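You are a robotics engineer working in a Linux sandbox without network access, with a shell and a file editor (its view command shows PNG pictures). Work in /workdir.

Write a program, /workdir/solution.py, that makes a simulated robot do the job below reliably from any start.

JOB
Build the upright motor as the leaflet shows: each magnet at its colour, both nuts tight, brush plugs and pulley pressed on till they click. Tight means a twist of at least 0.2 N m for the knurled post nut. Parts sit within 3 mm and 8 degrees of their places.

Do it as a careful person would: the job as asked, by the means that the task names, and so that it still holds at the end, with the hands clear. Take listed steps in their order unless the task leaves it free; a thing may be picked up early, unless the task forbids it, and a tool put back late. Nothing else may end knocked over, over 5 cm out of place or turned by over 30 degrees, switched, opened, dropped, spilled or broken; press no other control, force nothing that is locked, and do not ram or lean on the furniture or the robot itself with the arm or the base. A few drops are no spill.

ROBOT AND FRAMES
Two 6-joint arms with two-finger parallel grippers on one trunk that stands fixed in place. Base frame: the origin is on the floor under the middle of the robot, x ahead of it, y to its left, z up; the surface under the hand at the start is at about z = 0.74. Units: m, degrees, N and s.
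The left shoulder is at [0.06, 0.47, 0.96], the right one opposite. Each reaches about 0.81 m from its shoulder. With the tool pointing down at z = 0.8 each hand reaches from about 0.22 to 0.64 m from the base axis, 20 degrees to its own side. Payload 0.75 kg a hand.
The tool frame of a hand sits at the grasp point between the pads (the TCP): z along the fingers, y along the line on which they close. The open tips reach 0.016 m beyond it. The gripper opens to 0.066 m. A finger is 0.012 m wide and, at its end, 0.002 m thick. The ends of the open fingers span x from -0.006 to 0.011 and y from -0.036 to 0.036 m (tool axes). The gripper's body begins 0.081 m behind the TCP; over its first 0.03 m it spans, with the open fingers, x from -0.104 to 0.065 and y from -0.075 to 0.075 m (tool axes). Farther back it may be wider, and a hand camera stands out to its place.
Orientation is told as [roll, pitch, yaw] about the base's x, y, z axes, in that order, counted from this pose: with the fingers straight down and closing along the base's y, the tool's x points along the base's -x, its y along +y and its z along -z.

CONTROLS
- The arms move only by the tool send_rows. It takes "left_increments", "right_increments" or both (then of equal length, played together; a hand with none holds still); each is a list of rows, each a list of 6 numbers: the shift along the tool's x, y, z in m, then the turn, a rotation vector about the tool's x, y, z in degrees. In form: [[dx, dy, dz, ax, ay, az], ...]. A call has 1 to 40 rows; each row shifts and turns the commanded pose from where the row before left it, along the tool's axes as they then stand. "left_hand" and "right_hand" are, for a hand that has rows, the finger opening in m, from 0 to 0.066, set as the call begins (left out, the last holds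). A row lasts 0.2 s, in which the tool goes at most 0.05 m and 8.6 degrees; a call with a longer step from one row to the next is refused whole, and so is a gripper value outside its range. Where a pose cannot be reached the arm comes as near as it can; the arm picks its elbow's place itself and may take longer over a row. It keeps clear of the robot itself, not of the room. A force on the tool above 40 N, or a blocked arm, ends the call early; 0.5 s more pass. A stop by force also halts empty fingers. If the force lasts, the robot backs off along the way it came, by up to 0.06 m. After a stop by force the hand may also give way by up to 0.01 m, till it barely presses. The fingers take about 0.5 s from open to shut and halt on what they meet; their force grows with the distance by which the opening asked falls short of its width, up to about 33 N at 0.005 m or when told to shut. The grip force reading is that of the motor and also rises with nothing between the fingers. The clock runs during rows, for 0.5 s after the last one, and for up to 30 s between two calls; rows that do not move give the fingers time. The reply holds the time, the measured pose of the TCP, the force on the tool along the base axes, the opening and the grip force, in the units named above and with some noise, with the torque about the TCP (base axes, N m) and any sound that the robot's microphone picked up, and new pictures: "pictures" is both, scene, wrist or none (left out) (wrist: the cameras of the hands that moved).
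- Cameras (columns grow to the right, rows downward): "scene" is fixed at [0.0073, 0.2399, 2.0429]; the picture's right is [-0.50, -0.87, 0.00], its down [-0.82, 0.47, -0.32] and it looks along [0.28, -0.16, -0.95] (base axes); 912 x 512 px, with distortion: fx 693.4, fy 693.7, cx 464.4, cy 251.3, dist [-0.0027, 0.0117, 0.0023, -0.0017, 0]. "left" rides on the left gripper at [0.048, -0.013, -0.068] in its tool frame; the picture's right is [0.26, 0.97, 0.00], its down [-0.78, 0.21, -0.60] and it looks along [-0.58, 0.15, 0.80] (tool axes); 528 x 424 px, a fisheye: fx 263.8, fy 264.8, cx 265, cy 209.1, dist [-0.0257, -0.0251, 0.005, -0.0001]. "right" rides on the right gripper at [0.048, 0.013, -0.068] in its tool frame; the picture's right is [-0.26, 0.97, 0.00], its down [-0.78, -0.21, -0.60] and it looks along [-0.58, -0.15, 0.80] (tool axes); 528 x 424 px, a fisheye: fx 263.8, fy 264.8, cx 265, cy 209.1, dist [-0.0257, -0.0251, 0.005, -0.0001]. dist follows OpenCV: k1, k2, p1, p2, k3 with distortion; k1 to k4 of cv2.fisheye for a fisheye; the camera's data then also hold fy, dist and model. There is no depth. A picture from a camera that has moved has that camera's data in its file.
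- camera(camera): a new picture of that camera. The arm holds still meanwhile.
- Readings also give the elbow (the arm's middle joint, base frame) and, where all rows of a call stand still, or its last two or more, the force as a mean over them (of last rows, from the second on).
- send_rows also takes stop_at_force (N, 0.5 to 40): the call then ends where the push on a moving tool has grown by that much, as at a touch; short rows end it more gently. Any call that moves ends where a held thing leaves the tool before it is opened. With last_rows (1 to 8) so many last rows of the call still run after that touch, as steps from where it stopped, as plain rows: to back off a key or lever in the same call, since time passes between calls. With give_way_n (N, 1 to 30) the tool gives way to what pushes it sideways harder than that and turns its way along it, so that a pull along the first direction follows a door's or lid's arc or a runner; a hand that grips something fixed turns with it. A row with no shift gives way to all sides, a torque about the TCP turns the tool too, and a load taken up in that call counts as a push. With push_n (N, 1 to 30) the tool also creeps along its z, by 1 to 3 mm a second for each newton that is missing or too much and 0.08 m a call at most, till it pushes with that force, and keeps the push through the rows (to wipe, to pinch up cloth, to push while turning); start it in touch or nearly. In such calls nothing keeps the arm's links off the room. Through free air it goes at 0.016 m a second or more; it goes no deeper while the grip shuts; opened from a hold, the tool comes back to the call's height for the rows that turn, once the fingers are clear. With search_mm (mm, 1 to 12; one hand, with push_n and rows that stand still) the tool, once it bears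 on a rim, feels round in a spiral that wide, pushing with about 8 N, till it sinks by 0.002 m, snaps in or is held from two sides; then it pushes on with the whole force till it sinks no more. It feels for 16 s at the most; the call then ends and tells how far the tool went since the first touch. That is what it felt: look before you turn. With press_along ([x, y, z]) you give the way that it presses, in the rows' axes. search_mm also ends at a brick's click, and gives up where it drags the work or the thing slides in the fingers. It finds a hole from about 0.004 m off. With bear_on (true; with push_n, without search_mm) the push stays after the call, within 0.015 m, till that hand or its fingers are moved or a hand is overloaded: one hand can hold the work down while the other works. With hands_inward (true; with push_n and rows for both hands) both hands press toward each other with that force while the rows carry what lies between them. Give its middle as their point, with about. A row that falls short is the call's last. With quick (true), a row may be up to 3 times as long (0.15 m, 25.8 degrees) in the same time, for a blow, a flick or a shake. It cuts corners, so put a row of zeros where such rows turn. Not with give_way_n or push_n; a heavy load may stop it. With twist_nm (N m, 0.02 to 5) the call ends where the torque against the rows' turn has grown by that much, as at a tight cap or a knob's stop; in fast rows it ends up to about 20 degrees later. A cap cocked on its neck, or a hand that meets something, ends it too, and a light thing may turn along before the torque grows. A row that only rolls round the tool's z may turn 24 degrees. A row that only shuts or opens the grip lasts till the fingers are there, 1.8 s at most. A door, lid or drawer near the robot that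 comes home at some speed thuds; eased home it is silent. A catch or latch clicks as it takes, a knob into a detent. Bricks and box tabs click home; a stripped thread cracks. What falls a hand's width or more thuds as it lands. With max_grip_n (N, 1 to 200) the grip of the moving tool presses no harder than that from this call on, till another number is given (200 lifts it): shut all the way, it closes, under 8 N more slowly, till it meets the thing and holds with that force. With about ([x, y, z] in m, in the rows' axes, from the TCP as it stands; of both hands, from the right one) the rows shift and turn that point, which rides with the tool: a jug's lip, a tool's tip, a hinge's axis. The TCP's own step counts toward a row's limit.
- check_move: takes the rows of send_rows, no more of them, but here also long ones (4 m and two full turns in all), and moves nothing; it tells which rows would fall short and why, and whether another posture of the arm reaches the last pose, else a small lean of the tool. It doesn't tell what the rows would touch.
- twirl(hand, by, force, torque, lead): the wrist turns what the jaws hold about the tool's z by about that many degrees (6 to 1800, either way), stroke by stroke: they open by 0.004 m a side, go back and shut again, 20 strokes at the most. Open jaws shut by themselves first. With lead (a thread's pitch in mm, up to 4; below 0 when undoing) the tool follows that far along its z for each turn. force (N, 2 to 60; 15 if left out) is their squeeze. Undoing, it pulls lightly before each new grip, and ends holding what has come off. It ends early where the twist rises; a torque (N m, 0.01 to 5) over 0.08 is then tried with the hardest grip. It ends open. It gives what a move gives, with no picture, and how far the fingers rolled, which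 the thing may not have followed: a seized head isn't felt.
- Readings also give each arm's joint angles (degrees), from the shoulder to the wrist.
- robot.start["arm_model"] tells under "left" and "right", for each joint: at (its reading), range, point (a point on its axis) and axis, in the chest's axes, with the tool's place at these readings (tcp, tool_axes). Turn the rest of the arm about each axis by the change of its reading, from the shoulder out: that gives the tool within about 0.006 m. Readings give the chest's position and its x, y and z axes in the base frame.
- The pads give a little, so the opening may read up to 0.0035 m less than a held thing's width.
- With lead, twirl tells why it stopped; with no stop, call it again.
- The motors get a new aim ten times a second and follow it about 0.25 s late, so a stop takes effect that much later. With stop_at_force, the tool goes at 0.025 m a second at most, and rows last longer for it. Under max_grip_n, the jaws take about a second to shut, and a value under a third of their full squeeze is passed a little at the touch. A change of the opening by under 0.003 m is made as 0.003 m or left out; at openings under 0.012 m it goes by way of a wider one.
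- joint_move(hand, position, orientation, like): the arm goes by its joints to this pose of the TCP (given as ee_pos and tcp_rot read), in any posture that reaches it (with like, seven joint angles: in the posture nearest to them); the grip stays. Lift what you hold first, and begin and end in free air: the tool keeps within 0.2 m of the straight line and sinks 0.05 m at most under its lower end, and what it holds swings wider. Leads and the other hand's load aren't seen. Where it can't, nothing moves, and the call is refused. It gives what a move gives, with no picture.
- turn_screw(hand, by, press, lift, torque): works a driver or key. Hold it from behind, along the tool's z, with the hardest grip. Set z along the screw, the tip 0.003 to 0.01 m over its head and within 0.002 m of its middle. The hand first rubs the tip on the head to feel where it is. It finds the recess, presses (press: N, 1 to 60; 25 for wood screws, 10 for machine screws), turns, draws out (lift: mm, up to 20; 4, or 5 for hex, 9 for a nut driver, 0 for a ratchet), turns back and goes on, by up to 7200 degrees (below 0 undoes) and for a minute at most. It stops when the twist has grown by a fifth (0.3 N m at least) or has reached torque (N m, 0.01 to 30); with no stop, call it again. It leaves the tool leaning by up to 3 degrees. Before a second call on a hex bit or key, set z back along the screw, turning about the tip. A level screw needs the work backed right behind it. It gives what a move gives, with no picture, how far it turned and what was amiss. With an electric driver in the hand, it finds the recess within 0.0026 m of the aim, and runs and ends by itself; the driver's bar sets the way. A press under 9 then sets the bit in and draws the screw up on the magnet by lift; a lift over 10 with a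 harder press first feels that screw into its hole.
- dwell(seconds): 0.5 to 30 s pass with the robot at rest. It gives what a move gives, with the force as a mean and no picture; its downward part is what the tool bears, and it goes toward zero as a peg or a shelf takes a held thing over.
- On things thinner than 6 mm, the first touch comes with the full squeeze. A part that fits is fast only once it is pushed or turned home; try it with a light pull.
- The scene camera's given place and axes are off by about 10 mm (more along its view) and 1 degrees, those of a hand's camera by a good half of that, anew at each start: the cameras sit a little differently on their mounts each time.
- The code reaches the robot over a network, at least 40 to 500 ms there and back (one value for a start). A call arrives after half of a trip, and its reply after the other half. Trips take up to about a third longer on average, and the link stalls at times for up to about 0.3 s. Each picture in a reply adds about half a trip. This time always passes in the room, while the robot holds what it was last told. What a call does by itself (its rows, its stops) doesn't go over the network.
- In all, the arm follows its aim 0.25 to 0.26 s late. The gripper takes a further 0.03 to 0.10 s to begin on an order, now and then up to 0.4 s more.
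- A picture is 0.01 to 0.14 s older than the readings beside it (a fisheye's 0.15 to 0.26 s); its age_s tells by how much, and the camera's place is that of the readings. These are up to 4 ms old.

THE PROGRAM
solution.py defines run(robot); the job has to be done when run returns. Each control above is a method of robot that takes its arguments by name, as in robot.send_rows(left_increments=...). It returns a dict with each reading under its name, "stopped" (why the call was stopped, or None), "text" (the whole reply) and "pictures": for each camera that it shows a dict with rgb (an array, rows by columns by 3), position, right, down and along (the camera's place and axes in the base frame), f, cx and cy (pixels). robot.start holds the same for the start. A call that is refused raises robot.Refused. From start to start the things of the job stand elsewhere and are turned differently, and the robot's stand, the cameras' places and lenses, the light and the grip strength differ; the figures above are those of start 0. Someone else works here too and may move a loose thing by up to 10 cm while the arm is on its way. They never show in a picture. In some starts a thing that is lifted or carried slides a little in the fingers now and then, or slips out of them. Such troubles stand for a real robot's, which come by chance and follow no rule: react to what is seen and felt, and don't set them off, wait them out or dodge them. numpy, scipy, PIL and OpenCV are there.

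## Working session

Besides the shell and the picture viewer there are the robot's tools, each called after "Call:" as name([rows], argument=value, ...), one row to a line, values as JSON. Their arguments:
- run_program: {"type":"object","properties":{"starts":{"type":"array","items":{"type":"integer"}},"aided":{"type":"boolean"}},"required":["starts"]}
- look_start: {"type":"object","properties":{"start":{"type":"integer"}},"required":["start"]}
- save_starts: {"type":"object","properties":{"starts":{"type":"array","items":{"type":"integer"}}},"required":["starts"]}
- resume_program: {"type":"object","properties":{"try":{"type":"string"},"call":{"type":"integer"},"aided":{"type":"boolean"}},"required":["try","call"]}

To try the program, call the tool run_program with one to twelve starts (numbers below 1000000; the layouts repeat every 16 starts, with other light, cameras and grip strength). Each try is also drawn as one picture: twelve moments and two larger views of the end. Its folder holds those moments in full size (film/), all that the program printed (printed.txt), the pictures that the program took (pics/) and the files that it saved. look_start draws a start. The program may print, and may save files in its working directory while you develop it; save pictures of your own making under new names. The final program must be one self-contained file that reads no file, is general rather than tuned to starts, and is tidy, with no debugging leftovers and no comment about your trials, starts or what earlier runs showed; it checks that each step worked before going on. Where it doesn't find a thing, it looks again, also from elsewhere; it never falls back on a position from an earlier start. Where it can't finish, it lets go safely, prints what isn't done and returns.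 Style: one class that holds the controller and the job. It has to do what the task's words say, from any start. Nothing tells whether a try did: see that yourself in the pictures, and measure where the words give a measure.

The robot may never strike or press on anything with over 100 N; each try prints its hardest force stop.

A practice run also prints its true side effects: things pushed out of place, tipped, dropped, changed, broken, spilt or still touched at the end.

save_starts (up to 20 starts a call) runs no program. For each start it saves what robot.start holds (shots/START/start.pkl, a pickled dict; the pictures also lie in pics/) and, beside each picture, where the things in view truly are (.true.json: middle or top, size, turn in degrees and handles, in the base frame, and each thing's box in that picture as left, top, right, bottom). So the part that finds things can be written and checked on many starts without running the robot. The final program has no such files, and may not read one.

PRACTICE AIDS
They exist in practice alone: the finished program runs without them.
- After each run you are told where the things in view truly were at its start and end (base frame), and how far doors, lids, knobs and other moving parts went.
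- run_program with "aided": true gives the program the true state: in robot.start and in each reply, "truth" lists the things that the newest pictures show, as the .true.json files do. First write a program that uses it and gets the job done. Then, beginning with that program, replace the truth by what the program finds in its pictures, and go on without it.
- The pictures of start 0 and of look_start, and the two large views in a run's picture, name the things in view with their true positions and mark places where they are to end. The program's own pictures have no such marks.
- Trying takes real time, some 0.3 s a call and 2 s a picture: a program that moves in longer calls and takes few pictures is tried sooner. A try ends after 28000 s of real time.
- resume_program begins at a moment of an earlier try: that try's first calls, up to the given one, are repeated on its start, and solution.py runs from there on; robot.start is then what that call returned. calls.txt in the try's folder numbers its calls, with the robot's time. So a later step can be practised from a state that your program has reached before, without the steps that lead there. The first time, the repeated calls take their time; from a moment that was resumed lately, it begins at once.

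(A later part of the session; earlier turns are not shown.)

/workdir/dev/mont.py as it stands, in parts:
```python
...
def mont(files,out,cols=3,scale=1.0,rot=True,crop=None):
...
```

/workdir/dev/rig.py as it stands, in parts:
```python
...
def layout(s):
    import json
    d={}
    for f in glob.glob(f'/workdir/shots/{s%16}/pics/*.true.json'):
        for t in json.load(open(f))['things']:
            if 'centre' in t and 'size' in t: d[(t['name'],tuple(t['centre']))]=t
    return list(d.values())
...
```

```bash
cd /workdir && cat src/e_control.py
```

```text
# ------------------------------------------------------------------ the controller and the job

HANDS = {'left': 1, 'right': -1}
WIDE_OPEN = 66.0
JOINT_OFFSET_SPREAD = np.array([2.0, 1, 1, 3, 2, 3])


class MotorBuilder:
    """Drives both arms and puts the motor together."""

    def __init__(self, robot):
        self.robot, self.reply = robot, robot.start
        self.table = 740.0
        self.foot = None
        self.sightings = []
        self.arms = {}
        self.parts = [Record(name=name, kind=KINDS[kind_name], seat=seat, pose=None) for name, kind_name, seat in (
            ('ring', 'ring', shift(z=14)),
            ('red magnet', 'magnet', shift(z=14.4) @ turn('z', 90)),
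            ('blue magnet', 'magnet', shift(z=14.4) @ turn('z', -90)),
            ('armature', 'armature', shift(z=14.4)),
            ('collar', 'collar', shift(z=66.4)),
            ('bridge', 'bridge', shift(z=POST_TOP) @ turn('z', 90)),
            ('left nut', 'nut', shift(0, POST_Y, 82.5)),
            ('right nut', 'nut', shift(0, -POST_Y, 82.5)),
            ('left plug', 'plug', shift(0, 14.5, 65.5)),
            ('right plug', 'plug', shift(0, -14.5, 65.5)),
            ('pulley', 'pulley', shift(z=97.4)),
            ('block', 'block', None))]
        chest = shift(*np.multiply(robot.start['chest position'], 1000))
        for hand in HANDS:
            shoulder = apply(chest, np.multiply(robot.start['arm_model'][hand]['point'][1], 1000))
            self.arms[hand] = Record(shoulder=shoulder, offsets=np.zeros(6), command=self.reading(hand), mount=None,
                                     held=None)

    # ---------------------------------------------------------- readings

    def call(self, control, **arguments):
        self.reply = getattr(self.robot, control)(**arguments)
        return self.reply

    def reading(self, hand):
        pose = shift(*np.multiply(self.reply[hand + '_ee_pos'], 1000))
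        pose[:3, :3] = Rotation.from_euler('xyz', self.reply[hand + '_tcp_rot'], degrees=True).as_matrix()
        return pose @ POINTING_DOWN

    def angles(self, hand):
        """The joint angles as the motors read them."""
        return joints(self.arms[hand].shoulder, self.reading(hand))

    def tool(self, hand):
        """Where the tool truly is."""
        arm = self.arms[hand]
        return forward(arm.shoulder, self.angles(hand) + arm.offsets)

    def opening(self, hand):
        return 1000 * self.reply[hand + '_gripper_width']

    def look(self, hand):
        self.send(hand, [], pictures='wrist')
        picture, tool = self.reply['pictures'][hand], self.tool(hand)
        return make_view(picture, tool @ self.arms[hand].mount, [(fingers(self.opening(hand)), tool)])

    # ---------------------------------------------------------- motion

    def send(self, hand, commands, rest=1, opening=None, **options):
        """Plays poses, given as the motors are to read them, one to a row."""
        arm = self.arms[hand]
        waypoints, commands = [arm.command, *commands], []
        for a, b in zip(waypoints, waypoints[1:]):
            step = to_six(invert(a) @ b)
            count = int(max(length(step[:3]) / 45, length(step[3:]) / 8)) + 1
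            commands += [blend(a, b, (i + 1) / count) for i in range(count)]
        commands += waypoints[-1:] * rest
        if opening is not None:
            options[hand + '_hand'] = float(np.clip(opening, 0, WIDE_OPEN)) / 1000
        for first in range(0, len(commands), 40):
            rows, reached = [], arm.command
            for command in commands[first:first + 40]:
                step = to_six(invert(reached) @ command)
                step = np.r_[step[:3].round(1), step[3:].round(2)]
                reached = reached @ from_six(step)
                rows.append((step / [1000, 1000, 1000, 1, 1, 1]).tolist())
            self.call('send_rows', **{hand + '_increments': rows}, **options)
            if self.reply['stopped']:
                arm.command = self.reading(hand)
                return False
            arm.command = reached
        return True

    def swing(self, hand, goal, **options):
        """Moves by the joints to a true pose."""
        arm = self.arms[hand]
        start, end = joints(arm.shoulder, arm.command), joints(arm.shoulder, goal) - arm.offsets
        samples = [forward(arm.shoulder, q) for q in np.linspace(start, end, 9)]
        steps = np.array([to_six(invert(a) @ b) for a, b in zip(samples, samples[1:])])
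        count = int(8 * max(length(steps[:, :3]).max() / 35, length(steps[:, 3:]).max() / 7)) + 1
        path = [forward(arm.shoulder, q) for q in np.linspace(start, end, count + 1)[1:]]
        return self.send(hand, path, **options)

    def park(self, hand):
        side = HANDS[hand]
        self.swing(hand, shift(300, side * 420, self.table + 260) @ turn('z', -side * 12) @ POINTING_DOWN, rest=0)

    def viewpoint(self, hand, target, distance, bearing=0, slant=25, roll=0):
        """Tool pose that puts the target into the clear part of the picture, seen from the shoulder's side."""
        arm = self.arms[hand]
        facing = turn('z', heading(target - arm.shoulder) + bearing)
        for lean in range(slant - 20, 50, 3):
            tool = facing @ turn('y', -lean) @ turn('z', roll) @ POINTING_DOWN
            sight = apply(tool @ turn('y', -20), [0, 0, distance])
            tool[:3, 3] = target - sight - apply(tool, arm.mount[:3, 3])
            tool[:3, 3] += sight / sight[2] * max(self.table + 155 - tool[2, 3], 0)
            if length(apply(tool, [0, 0, -WRIST_TO_TCP]) - arm.shoulder) < 575:
                break
        return tool

    # ---------------------------------------------------------- calibration

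    def calibrate_camera(self, hand):
        picture = self.robot.start['pictures'][hand]
        camera = shift(*np.multiply(picture['position'], 1000))
        camera[:3, :3] = Rotation.from_matrix(np.transpose([picture[k] for k in ('right', 'down', 'along')])).as_matrix()
        found = locate_camera(picture, invert(self.reading(hand)) @ camera, self.opening(hand))
        self.arms[hand].mount = found.pose
        return found

    def note_sighting(self, hand, view, pose):
        """Adds a view of the foot, then solves for the foot's place and for both arms' joint offsets."""
        self.sightings.append((hand, self.angles(hand), invert(view.camera) @ pose))

        def unpack(x):
            return shift(*x[:3]) @ turn('z', x[3]), {'left': x[4:10], 'right': x[10:]}

        def errors(x):
            foot, offsets = unpack(x)
            found = [(x[2] - 740) / 3, x[4:10] / JOINT_OFFSET_SPREAD, x[10:] / JOINT_OFFSET_SPREAD]
            for side, q, seen in self.sightings:
                arm = self.arms[side]
                error = to_six(invert(foot) @ forward(arm.shoulder, q + offsets[side]) @ arm.mount @ seen)
                found.append(error / [0.5, 0.5, 0.5, 0.25, 0.25, 0.2])
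            return np.hstack(found)

        foot = pose if self.foot is None else self.foot
        start = np.r_[foot[:3, 3], heading(foot[:2, 0]), self.arms['left'].offsets, self.arms['right'].offsets]
        self.foot, offsets = unpack(least_squares(errors, start, loss='soft_l1', f_scale=2).x)
        self.table = self.foot[2, 3]
        for side in HANDS:
            self.arms[side].offsets = offsets[side]

    def calibrate_arm(self, hand):
        """Learns how far the arm's joints lie from their readings by looking at the foot from several sides."""
        side = HANDS[hand]
        for x, y in ((430, 0), (430, 130), (430, -130), (330, 0), (530, 0)):
            target = np.array([x, y, self.table]) if self.foot is None else self.foot[:3, 3] + [x - 430, y, 0]
            self.swing(hand, self.viewpoint(hand, target, 290))
            view = self.look(hand)
            found = spot_foot(view, self.table)
            print(hand, 'spot', round(found.support, 2), round(found.seen))
            if found.support > 0.6 and found.seen > 100:
                break
        else:
            return False
        self.note_sighting(hand, view, found.pose)
        for distance, bearing, slant, roll in ((235, 0, 35, 50), (235, 0, 35, -50), (240, -20, 45, 0), (240, 20, 25, 0)):
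            self.swing(hand, self.viewpoint(hand, self.foot[:3, 3], distance, side * bearing, slant, roll))
            view = self.look(hand)
            found = refit_foot(view, self.foot, FOOT, 8)
            print(hand, 'refit', round(found.support, 2), round(found.seen), to_six(invert(self.foot) @ found.pose).round(2))
            if found.support > 0.7 and found.seen > 100:
                self.note_sighting(hand, view, found.pose)
        return True

    # ---------------------------------------------------------- fine motion

    def glide(self, hand, goal, pace=8.0, **options):
        """Moves straight to a true pose, taking the joints' present lag along."""
        arm = self.arms[hand]
        start = self.tool(hand)
        lag = joints(arm.shoulder, arm.command) - joints(arm.shoulder, start)
        way = to_six(invert(start) @ goal)
        count = int(max(length(way[:3]) / pace, length(way[3:]) / 5)) + 1
        path = [joints(arm.shoulder, blend(start, goal, share)) for share in np.linspace(0, 1, count + 1)[1:]]
        return self.send(hand, [forward(arm.shoulder, q + lag) for q in path], **options)

    def settle(self, hand, goal, tolerance=1.2, tries=8):
        """Corrects the arm in free air until the fingertips are at a true pose."""
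        arm = self.arms[hand]
        wanted = joints(arm.shoulder, goal) - arm.offsets
        for _ in range(tries):
            off = to_six(invert(goal @ shift(*FINGERTIP)) @ self.tool(hand) @ shift(*FINGERTIP))
            if length(off[:3]) < tolerance and length(off[3:]) < 0.7:
                return True
            command, now = joints(arm.shoulder, arm.command), self.angles(hand)
            error = wanted - now
            command = command + 0.8 * error
            if length(off[:3]) < 4 and length(off[3:]) < 0.7:
                command = self.steer(hand, joints(arm.shoulder, arm.command), FINGERTIP, -0.7 * goal[:3, :3] @ off[:3])
            self.bounce(hand, command)
        print('   settle', off)
        return False

    def steer(self, hand, q, point, way):
        """Joint angles that move a point on the tool a short way by elbow and wrist, which have the least play."""
        shoulder = self.arms[hand].shoulder
        rates = [apply(forward(shoulder, q + 0.01 * unit) - forward(shoulder, q), point) / 0.01 for unit in np.eye(6)[2:5]]
        return q + np.r_[0, 0, np.linalg.solve(np.transpose(rates), way), 0]

    def bounce(self, hand, q, height=22.0):
        """Comes down onto the joint angles from above, which takes up the play and repeats better than a small step."""
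        shoulder = self.arms[hand].shoulder
        up = joints(shoulder, self.reachable(hand, shift(z=height) @ forward(shoulder, q), 600)) - q
        shares = (1, 1, 1, 0.7, 0.45, 0.3, 0.15, 0)
        return self.send(hand, [forward(shoulder, q + share * up) for share in shares], give_way_n=30)

    def reachable(self, hand, tool, reach=590):
        """The pose, drawn toward the shoulder as far as is needed to reach it."""
        wrist = apply(tool, [0, 0, -WRIST_TO_TCP]) - self.arms[hand].shoulder
        spare = min(np.sqrt(reach ** 2 - wrist[2] ** 2) / length(wrist[:2]) - 1, 0)
        return shift(*(spare * wrist[:2])) @ tool

    def aloft(self, hand, tool):
        """The pose, raised until the hand and what it holds pass over everything on the table."""
        points = skin_of([*fingers(WIDE_OPEN), HOUSING])
        held = self.arms[hand].held
        if held:
            points = np.vstack([points, apply(invert(held.grip), held.kind.skin)])
        return self.reachable(hand, shift(z=max(self.table + 128 - apply(tool, points)[:, 2].min(), 0)) @ tool)

    def travel(self, hand, goal, **options):
        """Goes up, across and down to a true pose."""
        arm = self.arms[hand]

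        def upright_way(tool):
            heights = np.arange(0, self.aloft(hand, tool)[2, 3] - tool[2, 3], 14)
            return [self.reachable(hand, shift(z=height) @ tool, 594) for height in heights]

        start = self.tool(hand)
        ends = [joints(arm.shoulder, self.aloft(hand, tool)) for tool in (start, goal)]
        count = int(np.abs(ends[1] - ends[0]) @ [1 / 3, 1 / 5, 1 / 5, 1 / 9, 1 / 9, 1 / 9]) + 2
        across = [self.aloft(hand, forward(arm.shoulder, q)) for q in np.linspace(*ends, count)]
        path = upright_way(start)[1:] + across + upright_way(goal)[::-1]
        return self.send(hand, [forward(arm.shoulder, joints(arm.shoulder, tool) - arm.offsets) for tool in path], **options)

    # ---------------------------------------------------------- planning

    def strain(self, hand, tools):
        """How awkward tool poses are for an arm; infinite where it cannot work."""
        shoulder = self.arms[hand].shoulder
        q, reach = joints(shoulder, tools), length(tools[..., :3, 3] - WRIST_TO_TCP * tools[..., :3, 2] - shoulder)
        cost = ((np.maximum(reach - 550, 0) / 25) ** 2 + (np.maximum(40 - q[..., 4], 0) / 15) ** 2
                + (q[..., 3] / 100) ** 2 + (q[..., 5] / 130) ** 2)
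        works = ((reach < 590) & (reach > 250) & (q[..., 4] > 18) & (q[..., 4] < 118) & (np.abs(q[..., 3]) < 130)
                 & (np.abs(q[..., 5]) < 165))
        return np.where(works, cost, np.inf)

    def scenery(self, without=None):
        """The bodies that stand on the table, with their poses."""
        return [(FOOT, self.foot)] + [(part.kind.body, part.pose) for part in self.parts
                                      if part is not without and part.pose is not None]

    def crowding(self, tool, opening, cloud):
        """The cost of having the hand so near to other things."""
        body = [*fingers(opening), HOUSING]
        if apply(tool, skin_of(body[1::2] + body[-1:]))[:, 2].min() < self.table + 9:
            return np.inf
        room = clearance(body, tool, cloud)
        return np.inf if room < 1.5 else (max(7 - room, 0) / 2.5) ** 2

    def best_stance(self, hand, grip, poses, rise, opening, cloud, limit=np.inf):
        """Of equivalent poses of a part, the one at which the hand works most easily, and its cost."""
        tools = poses @ grip
        costs = np.maximum(self.strain(hand, tools), self.strain(hand, shift(z=rise) @ tools))
        best = limit, None
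        for i in np.argsort(costs):
            if costs[i] >= best[0]:
                break
            cost = costs[i] + self.crowding(tools[i], opening, cloud)
            if cost < best[0]:
                best = cost, poses[i]
        return best if best[1] is not None else (np.inf, None)

    @staticmethod
    def equivalents(part, pose):
        spins = TWO_WAYS if part.kind.spins is ALL_ROUND and tilt(pose) > 45 else part.kind.spins
        return np.array([pose @ turn('z', spin) for spin in spins])

    def plan(self, part, start, goal, rise):
        """The easiest way to carry a part from one pose to another in one grip, or None."""
        cloud = np.vstack([apply(pose, skin_of(body)) for body, pose in self.scenery(part)])
        near = [cloud[length(cloud[:, :2] - pose[:2, 3]) < 170] for pose in (start, goal)]
        near = [np.vstack([points, [0, 0, 0]]) for points in near]
        upright = [tilt(pose) < 45 for pose in (start, goal)]
        leans = range(-35, 41, 5) if all(upright) else [side * lean for side in (1, -1) for lean in range(50, 131, 5)]
        best = None
        for lean in sorted(leans, key=lambda lean: abs(lean - 10)):
            for hand in HANDS:
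                for bearing in part.kind.bearings:
                    grip, limit = grip_on(part.kind, bearing, lean), best.cost if best else np.inf
                    cost = sum((tilt(pose @ grip @ POINTING_DOWN) / 30) ** 2 for pose in (start, goal)) + (lean < 0) / 2
                    put, end = self.best_stance(hand, grip, self.equivalents(part, goal), rise,
                                                part.kind.width + 5, near[1], limit - cost)
                    if end is not None:
                        take, begin = self.best_stance(hand, grip, self.equivalents(part, start), 40,
                                                       part.kind.width + 10, near[0], limit - cost - put)
                        if begin is not None:
                            best = Record(hand=hand, grip=grip, start=begin, goal=end, cost=cost + put + take, lean=lean)
        return best

    # ---------------------------------------------------------- seeing the parts

    def refit(self, part, view, doubt):
        """Fits a part that rests where it was last seen, to within so many mm."""
        others, middle = self.scenery(part), shift(*apply(part.pose, part.kind.skin.mean(0)))
        round_now = part.kind.spins is ALL_ROUND and tilt(part.pose) < 45
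        poses = [middle @ turn('z', yaw) @ invert(middle) @ part.pose for yaw in ((0,) if round_now else (0, -4, 4, -8, 8))]
        pose = search([view], part.kind.body, poses, lattice((doubt, doubt, 1), (doubt / 8, doubt / 8, 1)), 1.2, others)[1]
        return fit([view], part.kind.body, pose, [2, 2, 0.5, 0.4, 0.4, 0.01 if round_now else 4], others,
                   frame=shift(*apply(pose, part.kind.skin.mean(0))))

    def refit_held(self, hand, view):
        """Measures how the part sits between the fingers."""
        part, tool = self.arms[hand].held, self.tool(hand)
        pivot, expected = tool @ shift(*FINGERTIP), tool @ invert(part.grip)
        poses = [pivot @ turn('y', angle) @ invert(pivot) @ expected for angle in (0, -3, 3, -6, 6, -10, 10)]
        pose = search([view], part.kind.body, poses, lattice((4, 0, 4), (0.5, 1, 0.5)) @ tool[:3, :3].T, 1.2)[1]
        found = fit([view], part.kind.body, pose, [1.5, 0.3, 1.5, 1, 3, 2], frame=pivot)
        self.debug('held', view, part.kind.body, found, to_six(invert(pivot) @ found.pose @ invert(expected) @ pivot))
        if found.support > 0.5:
            part.grip = invert(found.pose) @ tool
        return found

    def debug(self, *a):
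        pass

    # ---------------------------------------------------------- handling

    def squeeze(self, hand, opening, **options):
        self.send(hand, [], rest=4, opening=opening, **options)

    def pick(self, part, plan):
        hand, arm = plan.hand, self.arms[plan.hand]
        part.pose = plan.start
        opening = min(part.kind.width + 11, WIDE_OPEN)
        rise = apply(part.pose, part.kind.skin)[:, 2].max() - apply(part.pose, part.kind.hold)[2] + 14
        self.travel(hand, self.reachable(hand, shift(z=rise + 15) @ part.pose @ plan.grip), opening=WIDE_OPEN)
        for doubt, height in ((12, rise - 6), (3, 0)):
            view = self.look(hand)
            found = self.refit(part, view, doubt)
            self.debug('pick', view, part.kind.body, found, to_six(invert(part.pose) @ found.pose))
            if found.support < 0.5:
                return False
            part.pose = found.pose
            if height:
                self.glide(hand, shift(z=height) @ part.pose @ plan.grip, opening=opening)
                self.settle(hand, shift(z=height) @ part.pose @ plan.grip)
        goal = part.pose @ plan.grip
        self.glide(hand, goal, pace=4)
        self.debug('at grasp', None, None, None, to_six(invert(goal) @ self.tool(hand)))
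        self.squeeze(hand, 0, max_grip_n=200)
        self.debug('shut', None, None, None, (self.opening(hand), self.reply[hand + '_finger_force']))
        part.grip, arm.held = invert(part.pose) @ self.tool(hand), part
        self.glide(hand, shift(z=25) @ self.tool(hand), pace=4)
        self.refit_held(hand, self.look(hand))
        part.pose = None
        return True

    def align(self, hand, seat, height):
        """Holds the part so high over its seat, which is given in the foot's frame, and measures both anew."""
        part = self.arms[hand].held
        for _ in range(2):
            self.settle(hand, shift(z=height) @ self.foot @ seat @ part.grip)
            view = self.look(hand)
            held = self.refit_held(hand, view)
            body = FOOT
            others = [(p.kind.body, p.pose) for p in self.parts if p.pose is not None] + [(part.kind.body, held.pose)]
            found = refit_foot(view, self.foot, body, 3, others)
            self.debug('foot', view, body, found, to_six(invert(self.foot) @ found.pose))
            if found.support > 0.6:
                self.foot = found.pose

    def thread(self, hand, mouth, tries=20):
        """Pecks about a mouth, a true point, until the held part's lower end sinks in."""
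        arm = self.arms[hand]
        point = invert(arm.held.grip)[:3, 3]
        spots = lattice((3, 3), (0.25, 0.25))
        belief, nearby = np.exp(-0.5 * (length(spots) / 0.8) ** 2), length(spots[:, None] - spots) < 0.6
        at = apply(self.tool(hand), point) - mouth
        q = joints(arm.shoulder, shift(z=-4.5 - at[2]) @ arm.command)
        for attempt in range(tries):
            aim = spots[(nearby @ belief).argmax()]
            q = self.steer(hand, q, point, np.r_[0.7 * (aim - at[:2]), 0])
            self.bounce(hand, q)
            at = apply(self.tool(hand), point) - mouth
            self.debug('peck', None, None, None, (aim, at, self.reply[hand + '_wrist_force']))
            if at[2] < -2:
                return True
            belief *= 1 - 0.85 * np.exp(-0.5 * (length(spots - at[:2]) / 0.5) ** 2)
        return False

    def let_go(self, hand, pose):
        arm = self.arms[hand]
        part, arm.held = arm.held, None
        part.pose = pose
        self.squeeze(hand, part.kind.width + 5)
        self.glide(hand, self.reachable(hand, shift(z=30) @ self.tool(hand)), pace=5)
```

```bash
cd /workdir && cat dev/rig.py solution.py
```

```text
"""dev harness: logs calls, checkpoints the builder"""
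import pickle, numpy as np, time, os, cv2, glob
cv2.setNumThreads(1)
np.set_printoptions(precision=2, suppress=True, linewidth=200)
class Logged:
    def __init__(s, robot):
        s._r=robot; s.start=robot.start; s.Refused=robot.Refused; s.log=[dict(name='start',kw={},r=robot.start,tag='')]; s.tag=''
    def __getattr__(s,name):
        def f(**kw):
            r=getattr(s._r,name)(**kw); s.log.append(dict(name=name,kw=kw,r=r,tag=s.tag)); return r
        return f
    def save(s): pickle.dump(s.log,open('log.pkl','wb'))
def truth(r,name): return [t for t in r.get('truth',[]) if name in t['name']]
def true_pose(t):
    """pose of a part (my frames) from a truth entry"""
    import motor as m
    c=np.array(t['centre'])*1e3; n=t['name']; yaw=t['yaw']; h=t['size'][2]*1e3
    if 'foot' in n or 'block' in n: yaw+=90
    if 'plug' in n and t['tilt']>45: return m.shift(*c)@m.turn('z',yaw)@m.turn('y',-90)@m.shift(z=-15.5)
    M=m.shift(*c)@m.turn('z',yaw)@m.shift(z=-h/2)
    return M@m.shift(-19.5) if 'magnet' in n else M
def layout(s):
    import json
    d={}
    for f in glob.glob(f'/workdir/shots/{s%16}/pics/*.true.json'):
        for t in json.load(open(f))['things']:
            if 'centre' in t and 'size' in t: d[(t['name'],tuple(t['centre']))]=t
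    return list(d.values())
def fill(b,things,correct=np.eye(4)):
    for p in b.parts:
        key={'ring':'yoke ring','left nut':'nut','right nut':'nut','left plug':'brush plug','right plug':'brush plug','block':'parts block'}.get(p.name,p.name)
        T=sorted([t for t in things if key in t['name']],key=lambda t:-t['centre'][1])
        if T: p.pose=correct@true_pose(T[-1] if 'right' in p.name else T[0])
def overlay(view,body,pose,others=(),out=420,half=None):
    import motor as m
    _,uv,_,_=m.visible_edges(view,body,pose,others)
    if not len(uv): uv=np.array([[264.,212]]); half=200
    c=(uv.min(0)+uv.max(0))/2; half=half or (uv.max(0)-uv.min(0)).max()/2+14; s=out/2/half
    im=cv2.warpAffine(view.lens['rgb'][:,:,::-1],np.array([[-s,0,out/2+s*c[0]],[0,-s,out/2+s*c[1]]]),(out,out),flags=cv2.INTER_CUBIC)
    im=(255*(im/255.)**.75).astype(np.uint8)
    for u in uv: cv2.circle(im,tuple(int(v) for v in (out/2-(u-c)*s)*4),3,(0,255,0),-1,cv2.LINE_8,2)
    return im
def instrument(b,R,folder='dbg'):
    os.makedirs(folder,exist_ok=True); out=open('debug.txt','a')
    def debug(tag,view,body,found,info=None):
        n=len(R.log)-1+R.base; line=f"{n} {tag} "+(f"sup {found.support:.2f} n {found.seen:.0f} " if found is not None else '')+(' '.join(str(np.round(x,2)) for x in info) if isinstance(info,tuple) else str(info))
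        out.write(line+'\n'); out.flush()
        if view is not None:
            im=overlay(view,body,found.pose); cv2.putText(im,f'{n} {tag} {found.support:.2f}',(4,14),0,.5,(0,0,255),1); cv2.imwrite(f"{folder}/{n:04d}_{tag.replace(' ','_')}.png",im)
    b.debug=debug
def checkpoint(b,R,name):
    d={k:v for k,v in b.__dict__.items() if k not in('robot','debug','reply')}
    import copy,motor as m
    kinds={id(v):k for k,v in m.KINDS.items()}
    class P(pickle.Pickler):
        def persistent_id(s,o): return kinds.get(id(o))
    with open(f'ck_{name}.pkl','wb') as f: P(f).dump((d,len(R.log)-1+R.base))
    print('checkpoint',name,'call',len(R.log)-1+R.base)
def restore(b,R,path):
    import motor as m
    class U(pickle.Unpickler):
        def persistent_load(s,k): return m.KINDS[k]
    d,R.base=U(open(path,'rb')).load(); b.__dict__.update(d); b.robot=R; b.reply=R.start
Logged.base=0
import sys; sys.path.insert(0,'/workdir/dev')
from rig import *
from motor import *
def run(robot):
    R=Logged(robot); b=MotorBuilder(R); instrument(b,R)
    try:
        for h in HANDS: b.calibrate_camera(h)
        b.park('right'); b.calibrate_arm('left'); b.park('left'); b.calibrate_arm('right'); b.park('right')
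        T=layout(0); fill(b,T,b.foot@invert(true_pose([t for t in T if 'foot' in t['name']][0])))
        checkpoint(b,R,'cal')
        for p,mouth,stop in zip(b.parts,(8.6,31.6,31.6),(0,3,3)):
            pl=b.plan(p,p.pose,shift(z=stop)@b.foot@p.seat,35); h=pl.hand; print(p.name,h,pl.lean,pl.cost)
            seat=invert(b.foot)@shift(z=-stop)@pl.goal
            b.pick(p,pl)
            b.travel(h,shift(z=mouth+12)@b.foot@seat@p.grip)
            b.align(h,seat,mouth+5)
            print(b.thread(h,apply(b.foot@seat,[0,0,mouth])))
            b.glide(h,shift(z=stop-1)@b.foot@seat@p.grip,pace=3)
            print('down',to_six(invert(b.foot@seat)@b.tool(h)@invert(p.grip)),b.reply[h+'_wrist_force'])
            b.let_go(h,b.foot@seat); v=b.look(h); f=b.refit(p,v,3); b.debug('placed',v,p.kind.body,f,to_six(invert(p.pose)@f.pose))
            checkpoint(b,R,p.name)
    finally: R.save()
```

View /workdir/start0/pics/000_scene.png

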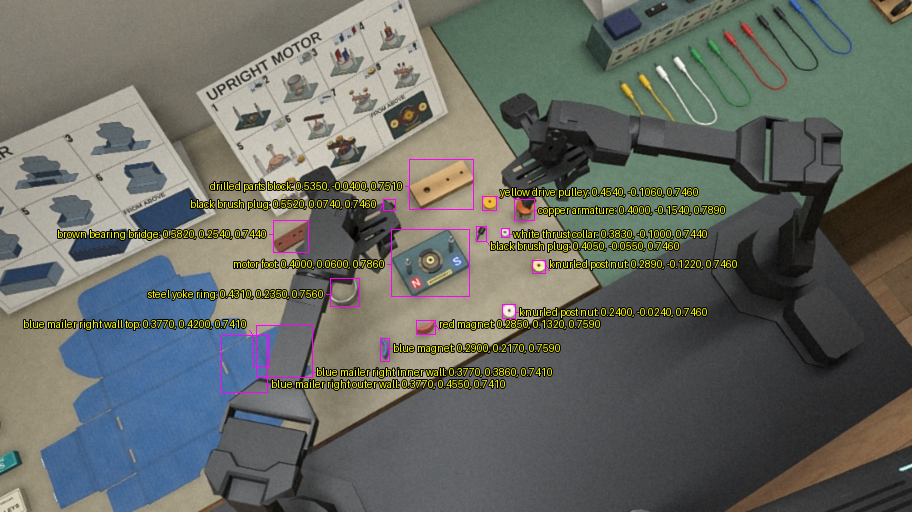

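```bash
cd /workdir && ls runs | tail -30 && ls runs/015_start0 runs/015_start0/dbg && cat runs/015_start0/debug.txt && cat runs/015_start0/printed.txt && cat dev/geofit.py dev/models.py && ./py -c "
from rig import *
for t in layout(0): print(t)
"
```

```text
002_start1
003_start0
004_start0
005_start0
006_start0
006_start22
006_start7
007_start0
008_start0
009_start1
009_start11
009_start13
009_start14
009_start4
009_start7
010_start1
011_start0
012_start0
013_start0
014_start0
015_start0
runs/015_start0:
calls.txt
ck_blue magnet.pkl
ck_cal.pkl
ck_red magnet.pkl
ck_ring.pkl
dbg
debug.txt
film
film.png
log.pkl
pics
printed.txt
solution.py

runs/015_start0/dbg:
0025_pick.png
0028_pick.png
0032_held.png
0036_foot.png
0036_held.png
0037_foot.png
0037_held.png
0042_placed.png
0044_pick.png
0047_pick.png
0051_held.png
0056_foot.png
0056_held.png
0058_foot.png
0058_held.png
0063_placed.png
0065_pick.png
0068_pick.png
0072_held.png
0077_foot.png
0077_held.png
0078_foot.png
0078_held.png
0083_placed.png
25 pick sup 0.89 n 264 [ 0.34 -0.88 -1.82 -0.15  0.81 -0.  ]
28 pick sup 0.86 n 269 [0.06 0.09 1.01 0.21 0.18 0.  ]
29 at grasp [ 2.88 -0.28  1.69  0.29  0.48 -0.15]
30 shut 56.9 33.1
32 held sup 0.75 n 275 [-0.16 -0.17 -0.14 -0.21 -1.05  0.36]
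36 held sup 0.90 n 274 [ 0.04 -0.   -0.02  0.48  0.07  0.05]
36 foot sup 0.74 n 469 [ 0.43 -0.35  0.82  0.07  0.1  -0.06]
37 held sup 0.90 n 274 [ 0.  0. -0.  0.  0.  0.]
37 foot sup 0.76 n 471 [-0.11 -0.26  0.23  0.06  0.02  0.02]
38 peck [0. 0.] [-0.37 -0.25 -4.18] [ 1.8 -1.3  0.5]
42 placed sup 0.91 n 192 [ 0.23 -0.   -2.22 -0.27  0.19 -0.  ]
44 pick sup 0.87 n 107 [-0.61  0.14  0.78 -0.05  0.36 -1.44]
47 pick sup 0.90 n 116 [-0.35 -0.04 -1.52 -0.12 -0.02  0.81]
48 at grasp [-0.23 -0.67 -1.44  0.22 -0.13  0.4 ]
49 shut 35.5 33.1
51 held sup 0.94 n 102 [-0.44 -0.02  0.58 -0.04  0.14 -0.73]
56 held sup 0.89 n 101 [ 0.33 -0.21 -0.85  0.08  0.22 -0.56]
56 foot sup 0.87 n 273 [-0.31  0.34 -0.82  0.12 -0.17  0.09]
58 held sup 0.87 n 101 [-0.08 -0.08  0.13 -0.15  0.09 -0.36]
58 foot sup 0.85 n 278 [ 0.09  0.05  0.16  0.03  0.03 -0.08]
59 peck [0. 0.] [ 1.02 -0.35 -2.23] [ 0.4 -0.6  2.7]
63 placed sup 0.89 n 61 [-0.04  0.12  0.32  0.03  0.06  6.78]
65 pick sup 0.85 n 131 [ 1.42 -0.45 -1.37  0.03  0.12  0.17]
68 pick sup 0.79 n 149 [ 0.28  0.18 -0.25  0.03 -0.08  0.19]
69 at grasp [ 0.29  0.13 -0.28  0.18  0.18 -0.23]
70 shut 35.5 32.9
72 held sup 0.77 n 141 [ 0.17  0.25 -0.25 -0.4  -0.46 -0.03]
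77 held sup 0.88 n 142 [-0.37  0.13  0.61  0.22  0.46 -0.15]
77 foot sup 0.77 n 395 [ 0.31 -0.22  0.36 -0.21  0.14  0.06]
78 held sup 0.87 n 142 [-0.02 -0.    0.04  0.05  0.06  0.19]
78 foot sup 0.77 n 393 [ 0.1   0.06 -0.06 -0.07 -0.04 -0.01]
79 peck [0. 0.] [-0.2  -0.02 -4.32] [ 1.4 -1.1  2.3]
83 placed sup 0.87 n 102 [ 0.85 -0.59 -0.02  0.07  0.   -1.59]
left spot 0.84 402
left refit 0.86 429 [ 0.78  0.79  0.92 -0.5  -0.06  0.04]
left refit 0.81 419 [ 0.3   0.61  0.88 -0.14 -0.45  0.03]
left refit 0.85 351 [ 1.14  0.18 -0.47  0.04 -0.33  0.15]
left refit 0.87 477 [-0.14  0.35  0.09  0.07 -0.18 -0.02]
right spot 0.83 374
right refit 0.81 413 [ 0.95  0.75  0.3  -0.36 -0.11 -0.18]
right refit 0.87 435 [-0.36 -0.49 -0.73 -0.2   0.19 -0.  ]
right refit 0.85 357 [ 0.53 -0.2  -0.62 -0.34 -0.16 -0.12]
right refit 0.84 484 [-0.2   0.07  0.27 -0.24  0.01 -0.04]
checkpoint cal call 23
ring left 0 0.005133374221610123
True
down [-0.46  0.06 -1.11 -0.22 -0.02 -0.16] [0.5, 2.5, 0.7]
checkpoint ring call 42
red magnet left 0 2.3195440265395018
True
down [ 0.17  0.94  1.55  0.35 -0.06  0.2 ] [-0.6, -0.1, 4.3]
checkpoint red magnet call 63
blue magnet left 0 3.3786112935981767
True
down [-0.11 -0.18  0.09  0.03  0.28  0.1 ] [-0.2, 0.2, 4.8]
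checkpoint blue magnet call 83
from mont import *; from vis import *
from scipy.optimize import least_squares
def finger_mask(pic):
    g=cv2.GaussianBlur(pic['rgb'].max(2),(0,0),1.); m=(g<75).astype(np.uint8)
    m=cv2.morphologyEx(m,cv2.MORPH_OPEN,np.ones((3,3)))
    n,lab=cv2.connectedComponents(m); keep=np.isin(lab,[lab[-1,0],lab[-1,-1],lab[0,0]])&(m>0)
    return cv2.dilate(keep.astype(np.uint8),np.ones((9,9)))>0
def geofit(model,g,free,views,reaches=(5,3,2,2),sig=2.,verbose=True):
    """views: list of [pic, M cam<-body]; refines dims g[free] and the poses"""
    masks=[finger_mask(p) for p,_ in views]; g0=dict(g)
    for reach in reaches:
        obs=[]
        for (p,M),mk in zip(views,masks):
            eye=inv(M)[:3,3]; b=model(g); E=outline(b,eye); Pc,uv,n,sc=proj_edges(p,M,E)
            ok=in_frame(p,uv)&~hidden(b,E[:,:3],eye); ok[ok]&=~mk[uv[ok,1].astype(int),uv[ok,0].astype(int)]
            i=np.flatnonzero(ok); d,st=find_edges(p,uv[i],n[i],reach); k=st>0; i,d,st=i[k],d[k],st[k]
            J=np.zeros((len(i),len(free)))
            for a,key in enumerate(free):
                for e in (.002,-.002):
                    E2=outline(model({**g,key:g[key]+e}),eye)
                    if len(E2)==len(E): J[:,a]=((project(p,xf(M,E2[i,:3]))-uv[i])*n[i]).sum(1)/e; break
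            Jp=np.stack([((project(p,xf(M@T(rv2R(e[3:]),e[:3]),E[i,:3]))-uv[i])*n[i]).sum(1)/1e-4 for e in np.eye(6)*1e-4],1)
            obs.append((J,Jp,d,np.minimum(st,20)/20*E[i,6]*np.minimum(1,sc[i]/1.5)))
        nf=len(free); A=np.zeros((sum(len(o[2]) for o in obs),nf+6*len(views))); r=0
        for k,o in enumerate(obs): m=len(o[2]); A[r:r+m,:nf]=o[0]; A[r:r+m,nf+6*k:nf+6*k+6]=o[1]; r+=m
        d=np.concatenate([o[2] for o in obs]); w0=np.concatenate([o[3] for o in obs]); x=np.zeros(A.shape[1])
        pr=np.r_[np.full(nf,1/sig**2),np.tile([.01]*3+[30]*3,len(views))]; b0=np.r_[[g0[k]-g[k] for k in free],np.zeros(6*len(views))]
        for c in (reach,reach/2,reach/3,reach/4):
            w=w0/(1+((d-A@x)/c)**2); H=A.T@(A*w[:,None])+np.diag(pr); x=np.linalg.solve(H,A.T@(w*d)+pr*b0)
        for a,key in enumerate(free): g[key]+=x[a]
        for k,v in enumerate(views): e=x[nf+6*k:nf+6*k+6]; v[1]=v[1]@T(rv2R(e[3:]),e[:3])
    if verbose: print('med res',np.median(np.abs(d-A@x)).round(3),{k:round(float(v),2) for k,v in g.items()})
def overlay(model,g,p,M,half=None,out=600):
    eye=inv(M)[:3,3]; b=model(g); E=outline(b,eye); uv=project(p,xf(M,E[:,:3])); uv=uv[~hidden(b,E[:,:3],eye)&in_frame(p,uv)]
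    c=(uv.min(0)+uv.max(0))/2; half=half or (uv.max(0)-uv.min(0)).max()/2+8; im=crop(p,c,half,out,.75)
    for u in uv: cv2.circle(im,tuple(int(v) for v in (out/2-(u-c)*out/2/half)*4),4,(0,255,0),-1,cv2.LINE_8,2)
    return im
from vis import *
def foot(g):
    z=g['zt']; b=[slab(g['hx'],g['hy'],g['cr'],g['z0'],g['z1'],w=.4,edges='tbl')]
    b+=[slab(g['lh'],g['lh'],g['lc'],z,z+.1,at=(g['lx'],s*g['ly']),edges='t',step=2) for s in (1,-1)]
    b+=[slab(g['yh'],g['yw'],0,z,z+.1,at=(g['yx'],0),edges='t',step=2)]
    for s in (1,-1): b+=[rod(g['pr'],z,g['pz'],at=(0,s*46),step=2),rod(g['sr'],g['pz'],g['sz'],at=(0,s*46),edges='tl')]
    b+=[rod(g['dr'],z,g['dz'],edges='t'),rod(g['ro'],g['dz'],g['rz'],bore=g['ri'],edges='t',w=.5),rod(g['br'],g['dz'],g['bz'],bore=g['bb'],edges='tl')]
    b+=[rod(g['kr'],g['dz'],g['rz'],bore=g['ro'],arc=(a-g['ka'],a+g['ka']),edges='t',w=.5) for a in (0,180)]
    return b
GF=dict(zt=14,hx=44.5,hy=64.5,z0=4,z1=13.5,cr=7,lh=11,lc=5,lx=-25,ly=45.5,yh=4.6,yw=26,yx=-36.9,pr=4.9,pz=74.5,sr=2.9,sz=91,dr=25.4,dz=15.1,ro=18.5,ri=16.2,rz=22.8,br=7.8,bz=23.7,bb=3.4,kr=24.6,ka=38)
{'name': 'steel yoke ring', 'centre': [0.431, 0.235, 0.756], 'size': [0.058, 0.058, 0.032], 'yaw': 164.0, 'tilt': 0, 'foot_top_z': [0.74, 0.772], 'box': [257, 124, 303, 172]}
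{'name': 'red magnet', 'centre': [0.285, 0.132, 0.759], 'size': [0.012, 0.037, 0.039], 'yaw': 174.0, 'tilt': 0, 'foot_top_z': [0.74, 0.779], 'box': [210, 14, 246, 33]}
{'name': 'blue magnet', 'centre': [0.29, 0.217, 0.759], 'size': [0.012, 0.037, 0.039], 'yaw': -110.0, 'tilt': 0, 'foot_top_z': [0.74, 0.779], 'box': [287, 30, 313, 56]}
{'name': 'copper armature', 'centre': [0.4, -0.154, 0.789], 'size': [0.036, 0.036, 0.098], 'yaw': 65.0, 'tilt': 0, 'foot_top_z': [0.74, 0.838], 'box': [14, 71, 63, 117]}
{'name': 'white thrust collar', 'centre': [0.383, -0.1, 0.744], 'size': [0.015, 0.015, 0.008], 'yaw': -161.0, 'tilt': 0, 'foot_top_z': [0.74, 0.748], 'box': [69, 72, 82, 86]}
{'name': 'brown bearing bridge', 'centre': [0.582, 0.254, 0.744], 'size': [0.116, 0.028, 0.008], 'yaw': -86.0, 'tilt': 0, 'foot_top_z': [0.74, 0.748], 'box': [228, 221, 299, 246]}
{'name': 'knurled post nut', 'centre': [0.24, -0.024, 0.746], 'size': [0.025, 0.025, 0.013], 'yaw': -50.0, 'tilt': 0, 'foot_top_z': [0.74, 0.753], 'box': [117, -24, 147, 1]}
{'name': 'knurled post nut', 'centre': [0.289, -0.122, 0.746], 'size': [0.025, 0.025, 0.013], 'yaw': 43.0, 'tilt': 0, 'foot_top_z': [0.74, 0.753], 'box': [62, 10, 88, 38]}
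{'name': 'black brush plug', 'centre': [0.552, 0.074, 0.746], 'size': [0.013, 0.013, 0.031], 'yaw': 16.0, 'tilt': 90, 'foot_top_z': [0.74, 0.753], 'box': [155, 184, 163, 204]}
{'name': 'black brush plug', 'centre': [0.405, -0.055, 0.746], 'size': [0.013, 0.013, 0.031], 'yaw': 123.0, 'tilt': 90, 'foot_top_z': [0.74, 0.753], 'box': [84, 87, 102, 103]}
{'name': 'yellow drive pulley', 'centre': [0.454, -0.106, 0.746], 'size': [0.028, 0.028, 0.012], 'yaw': -49.0, 'tilt': 0, 'foot_top_z': [0.74, 0.752], 'box': [61, 109, 80, 132]}
{'name': 'motor foot', 'centre': [0.4, 0.06, 0.786], 'size': [0.13, 0.09, 0.092], 'yaw': -90.0, 'tilt': 0, 'foot_top_z': [0.74, 0.832], 'box': [91, 49, 214, 147]}
{'name': 'drilled parts block', 'centre': [0.535, -0.04, 0.751], 'size': [0.124, 0.05, 0.022], 'yaw': -90.0, 'tilt': 0, 'foot_top_z': [0.74, 0.762], 'box': [66, 146, 113, 172]}
```

```bash
cd /workdir && ls v runs/005_start0/pics | head -120; cat dev/mont.py; cat runs/005_start0/solution.py | head -40
```

```text
runs/005_start0/pics:
000_left.json
000_left.png
000_right.json
000_right.png
000_scene.json
000_scene.png
002_left.json
002_left.png
004_left.json
004_left.png
005_left.json
005_left.png
007_left.json
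007_left.png
008_left.json
008_left.png
010_left.json
010_left.png
012_left.json
012_left.png
016_left.json
016_left.png
018_left.json
018_left.png
022_left.json
022_left.png
023_left.json
023_left.png
027_left.json
027_left.png
031_left.json
031_left.png
035_left.json
035_left.png
036_left.json
036_left.png
038_left.json
038_left.png
042_left.json
042_left.png
046_left.json
046_left.png
047_left.json
047_left.png
051_left.json
051_left.png
058_right.json
058_right.png
062_right.json
062_right.png
066_right.json
066_right.png
070_right.json
070_right.png
074_right.json
074_right.png
077_right.json
077_right.png
081_right.json
081_right.png
085_right.json
085_right.png
086_right.json
086_right.png
090_right.json
090_right.png
093_right.json
093_right.png
094_right.json
094_right.png
098_right.json
098_right.png
099_left.json
099_left.png
099_scene.json
099_scene.png
100_right.json
100_right.png
100_scene.json
100_scene.png
101_right.json
101_right.png
102_right.json
102_right.png
103_right.json
103_right.png
104_right.json
104_right.png
106_right.json
106_right.png
107_right.json
107_right.png

v:
a.png
gf.pkl
sc0.png
sc1.png
sc2.png
sc3.png
import cv2,numpy as np,sys
def mont(files,out,cols=3,scale=1.0,rot=True,crop=None):
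    ims=[]
    for f in files:
        im=cv2.imread(f) if isinstance(f,str) else f
        if crop: im=im[crop[1]:crop[3],crop[0]:crop[2]]
        if rot: im=cv2.rotate(im,cv2.ROTATE_180)
        im=cv2.resize(im,None,fx=scale,fy=scale,interpolation=cv2.INTER_CUBIC if scale>=1 else cv2.INTER_AREA)
        if isinstance(f,str): cv2.putText(im,f.split('/')[-1][:-4],(5,15),0,0.5,(0,0,255),1)
        ims.append(im)
    h=max(i.shape[0] for i in ims);w=max(i.shape[1] for i in ims)
    rows=(len(ims)+cols-1)//cols
    M=np.zeros((rows*h,cols*w,3),np.uint8)
    for k,im in enumerate(ims): M[k//cols*h:k//cols*h+im.shape[0],k%cols*w:k%cols*w+im.shape[1]]=im
    cv2.imwrite(out,M)
import pickle
def load(run): return pickle.load(open(f'runs/{run}/log.pkl','rb'))
def shots(L,tags=None):
    out=[]
    for i,l in enumerate(L):
        for h,p in l['r'].get('pictures',{}).items():
            if tags is None or l['tag'] in tags: out.append((i,l,h,p))
    return out
def bgr(p): return np.ascontiguousarray(p['rgb'][:,:,::-1])
import sys; sys.path.insert(0,'/workdir/dev')
from kin import *
def crop(p,c,half=50,out=400,gamma=1.0):
    im=bgr(p); s=out/(2*half)
    M=np.array([[-s,0,out/2+s*c[0]],[0,-s,out/2+s*c[1]]])
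    o=cv2.warpAffine(im,M,(out,out),flags=cv2.INTER_CUBIC)
    return (255*(o/255.)**gamma).astype(np.uint8)
import sys; sys.path.insert(0,'/workdir/dev')
from bot import *
def run(robot):
    b=Bot(robot)
    def view(h,p,rpy,tag,safe=True):
        M=P(p,rpy)
        if ik(h,M) is None: print('unreach',tag,p,rpy); return
        if safe:
            U=b.cmd[h].copy(); U[2,3]=max(U[2,3],.9); b.go(h,U,rest=0)
            U=M.copy(); U[2,3]=max(U[2,3],.9); b.go(h,U,rest=0)
        b.go(h,M,'wrist',tag,rest=4)
    b.go('right',P([.33,-.3,1.0],[0,0,0]))
    # foot
    for p,rpy in [((.40,.06,.87),(0,0,0)),((.37,.06,.87),(0,0,0)),((.40,.06,.87),(0,0,-45)),((.40,.06,.87),(0,0,45)),((.40,.10,.87),(0,0,-90)),((.40,.03,.87),(0,0,90)),((.42,.06,.87),(0,20,0))]:
        view('left',p,rpy,'foot',False)
    view('left',(.40,.06,.80),(0,0,-90),'foot')
    view('left',(.40,.06,.785),(0,0,-90),'foot',False)
    view('left',(.34,.06,.79),(0,-25,0),'foot')
    view('left',(.33,.06,.83),(0,-35,0),'foot',False)
    view('left',(.431,.235,.80),(0,0,0),'ring')
    view('left',(.385,.235,.785),(0,-25,0),'ring')
    view('left',(.29,.217,.80),(0,0,0),'blue')
    view('left',(.29,.217,.80),(0,20,0),'blue',False)
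    view('left',(.29,.217,.78),(0,0,-20),'blue',False)
    view('left',(.27,.217,.775),(0,-25,0),'blue')
    view('left',(.582,.254,.78),(0,0,0),'bridge')
    view('left',(.582,.254,.78),(0,0,-80),'bridge',False)
    view('left',(.552,.074,.775),(0,-15,-60),'plug')
    b.go('left',P([.45,.25,.95],[0,0,0]))
    b.go('left',P([.35,.3,.95],[0,0,0]))
    view('right',(.405,-.055,.772),(0,0,33),'plug')
    view('right',(.383,-.10,.772),(0,0,60),'collar')
    view('right',(.454,-.106,.772),(0,0,60),'pulley')
    view('right',(.46,-.12,.772),(0,-25,90),'pulley')
    view('right',(.289,-.122,.772),(0,0,0),'nut')
    view('right',(.275,-.122,.772),(0,-25,0),'nut')
    view('right',(.40,-.154,.86),(0,0,0),'arm')
    view('right',(.40,-.19,.81),(0,-35,90),'arm')
    view('right',(.40,-.2,.785),(0,-35,90),'arm',False)
    view('right',(.52,-.05,.79),(0,-10,20),'block')
```

```bash
cd /workdir && ./py -c "
from mont import *
P='runs/005_start0/pics/'
mont([P+f for f in ['074_right.png','077_right.png','085_right.png','086_right.png','093_right.png','094_right.png','100_right.png','101_right.png','102_right.png']],'v/a.png',3,1.0)
"; sed -n 40,80p runs/005_start0/solution.py
```

```text
    view('right',(.52,-.05,.79),(0,-10,20),'block')
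    view('right',(.60,-.02,.97),(0,-45,10),'leaf')
    view('right',(.63,-.03,.90),(0,-45,10),'leaf',False)
    view('right',(.62,-.03,.82),(0,-25,10),'leaf',False)
    view('right',(.35,-.12,.93),(0,0,0),'x')
    b.go('left',P([.35,.1,.95],[0,0,-90]),'both','other',rest=4)
    b.go('right',P([.35,-.12,.93],[0,-30,90]),'both','other',rest=4)
    for w in (.05,.04,.03,.02,.01,0):
        b.go('right',b.cmd['right'],'wrist','grip',rest=6,right_hand=w)
    b.save()
```

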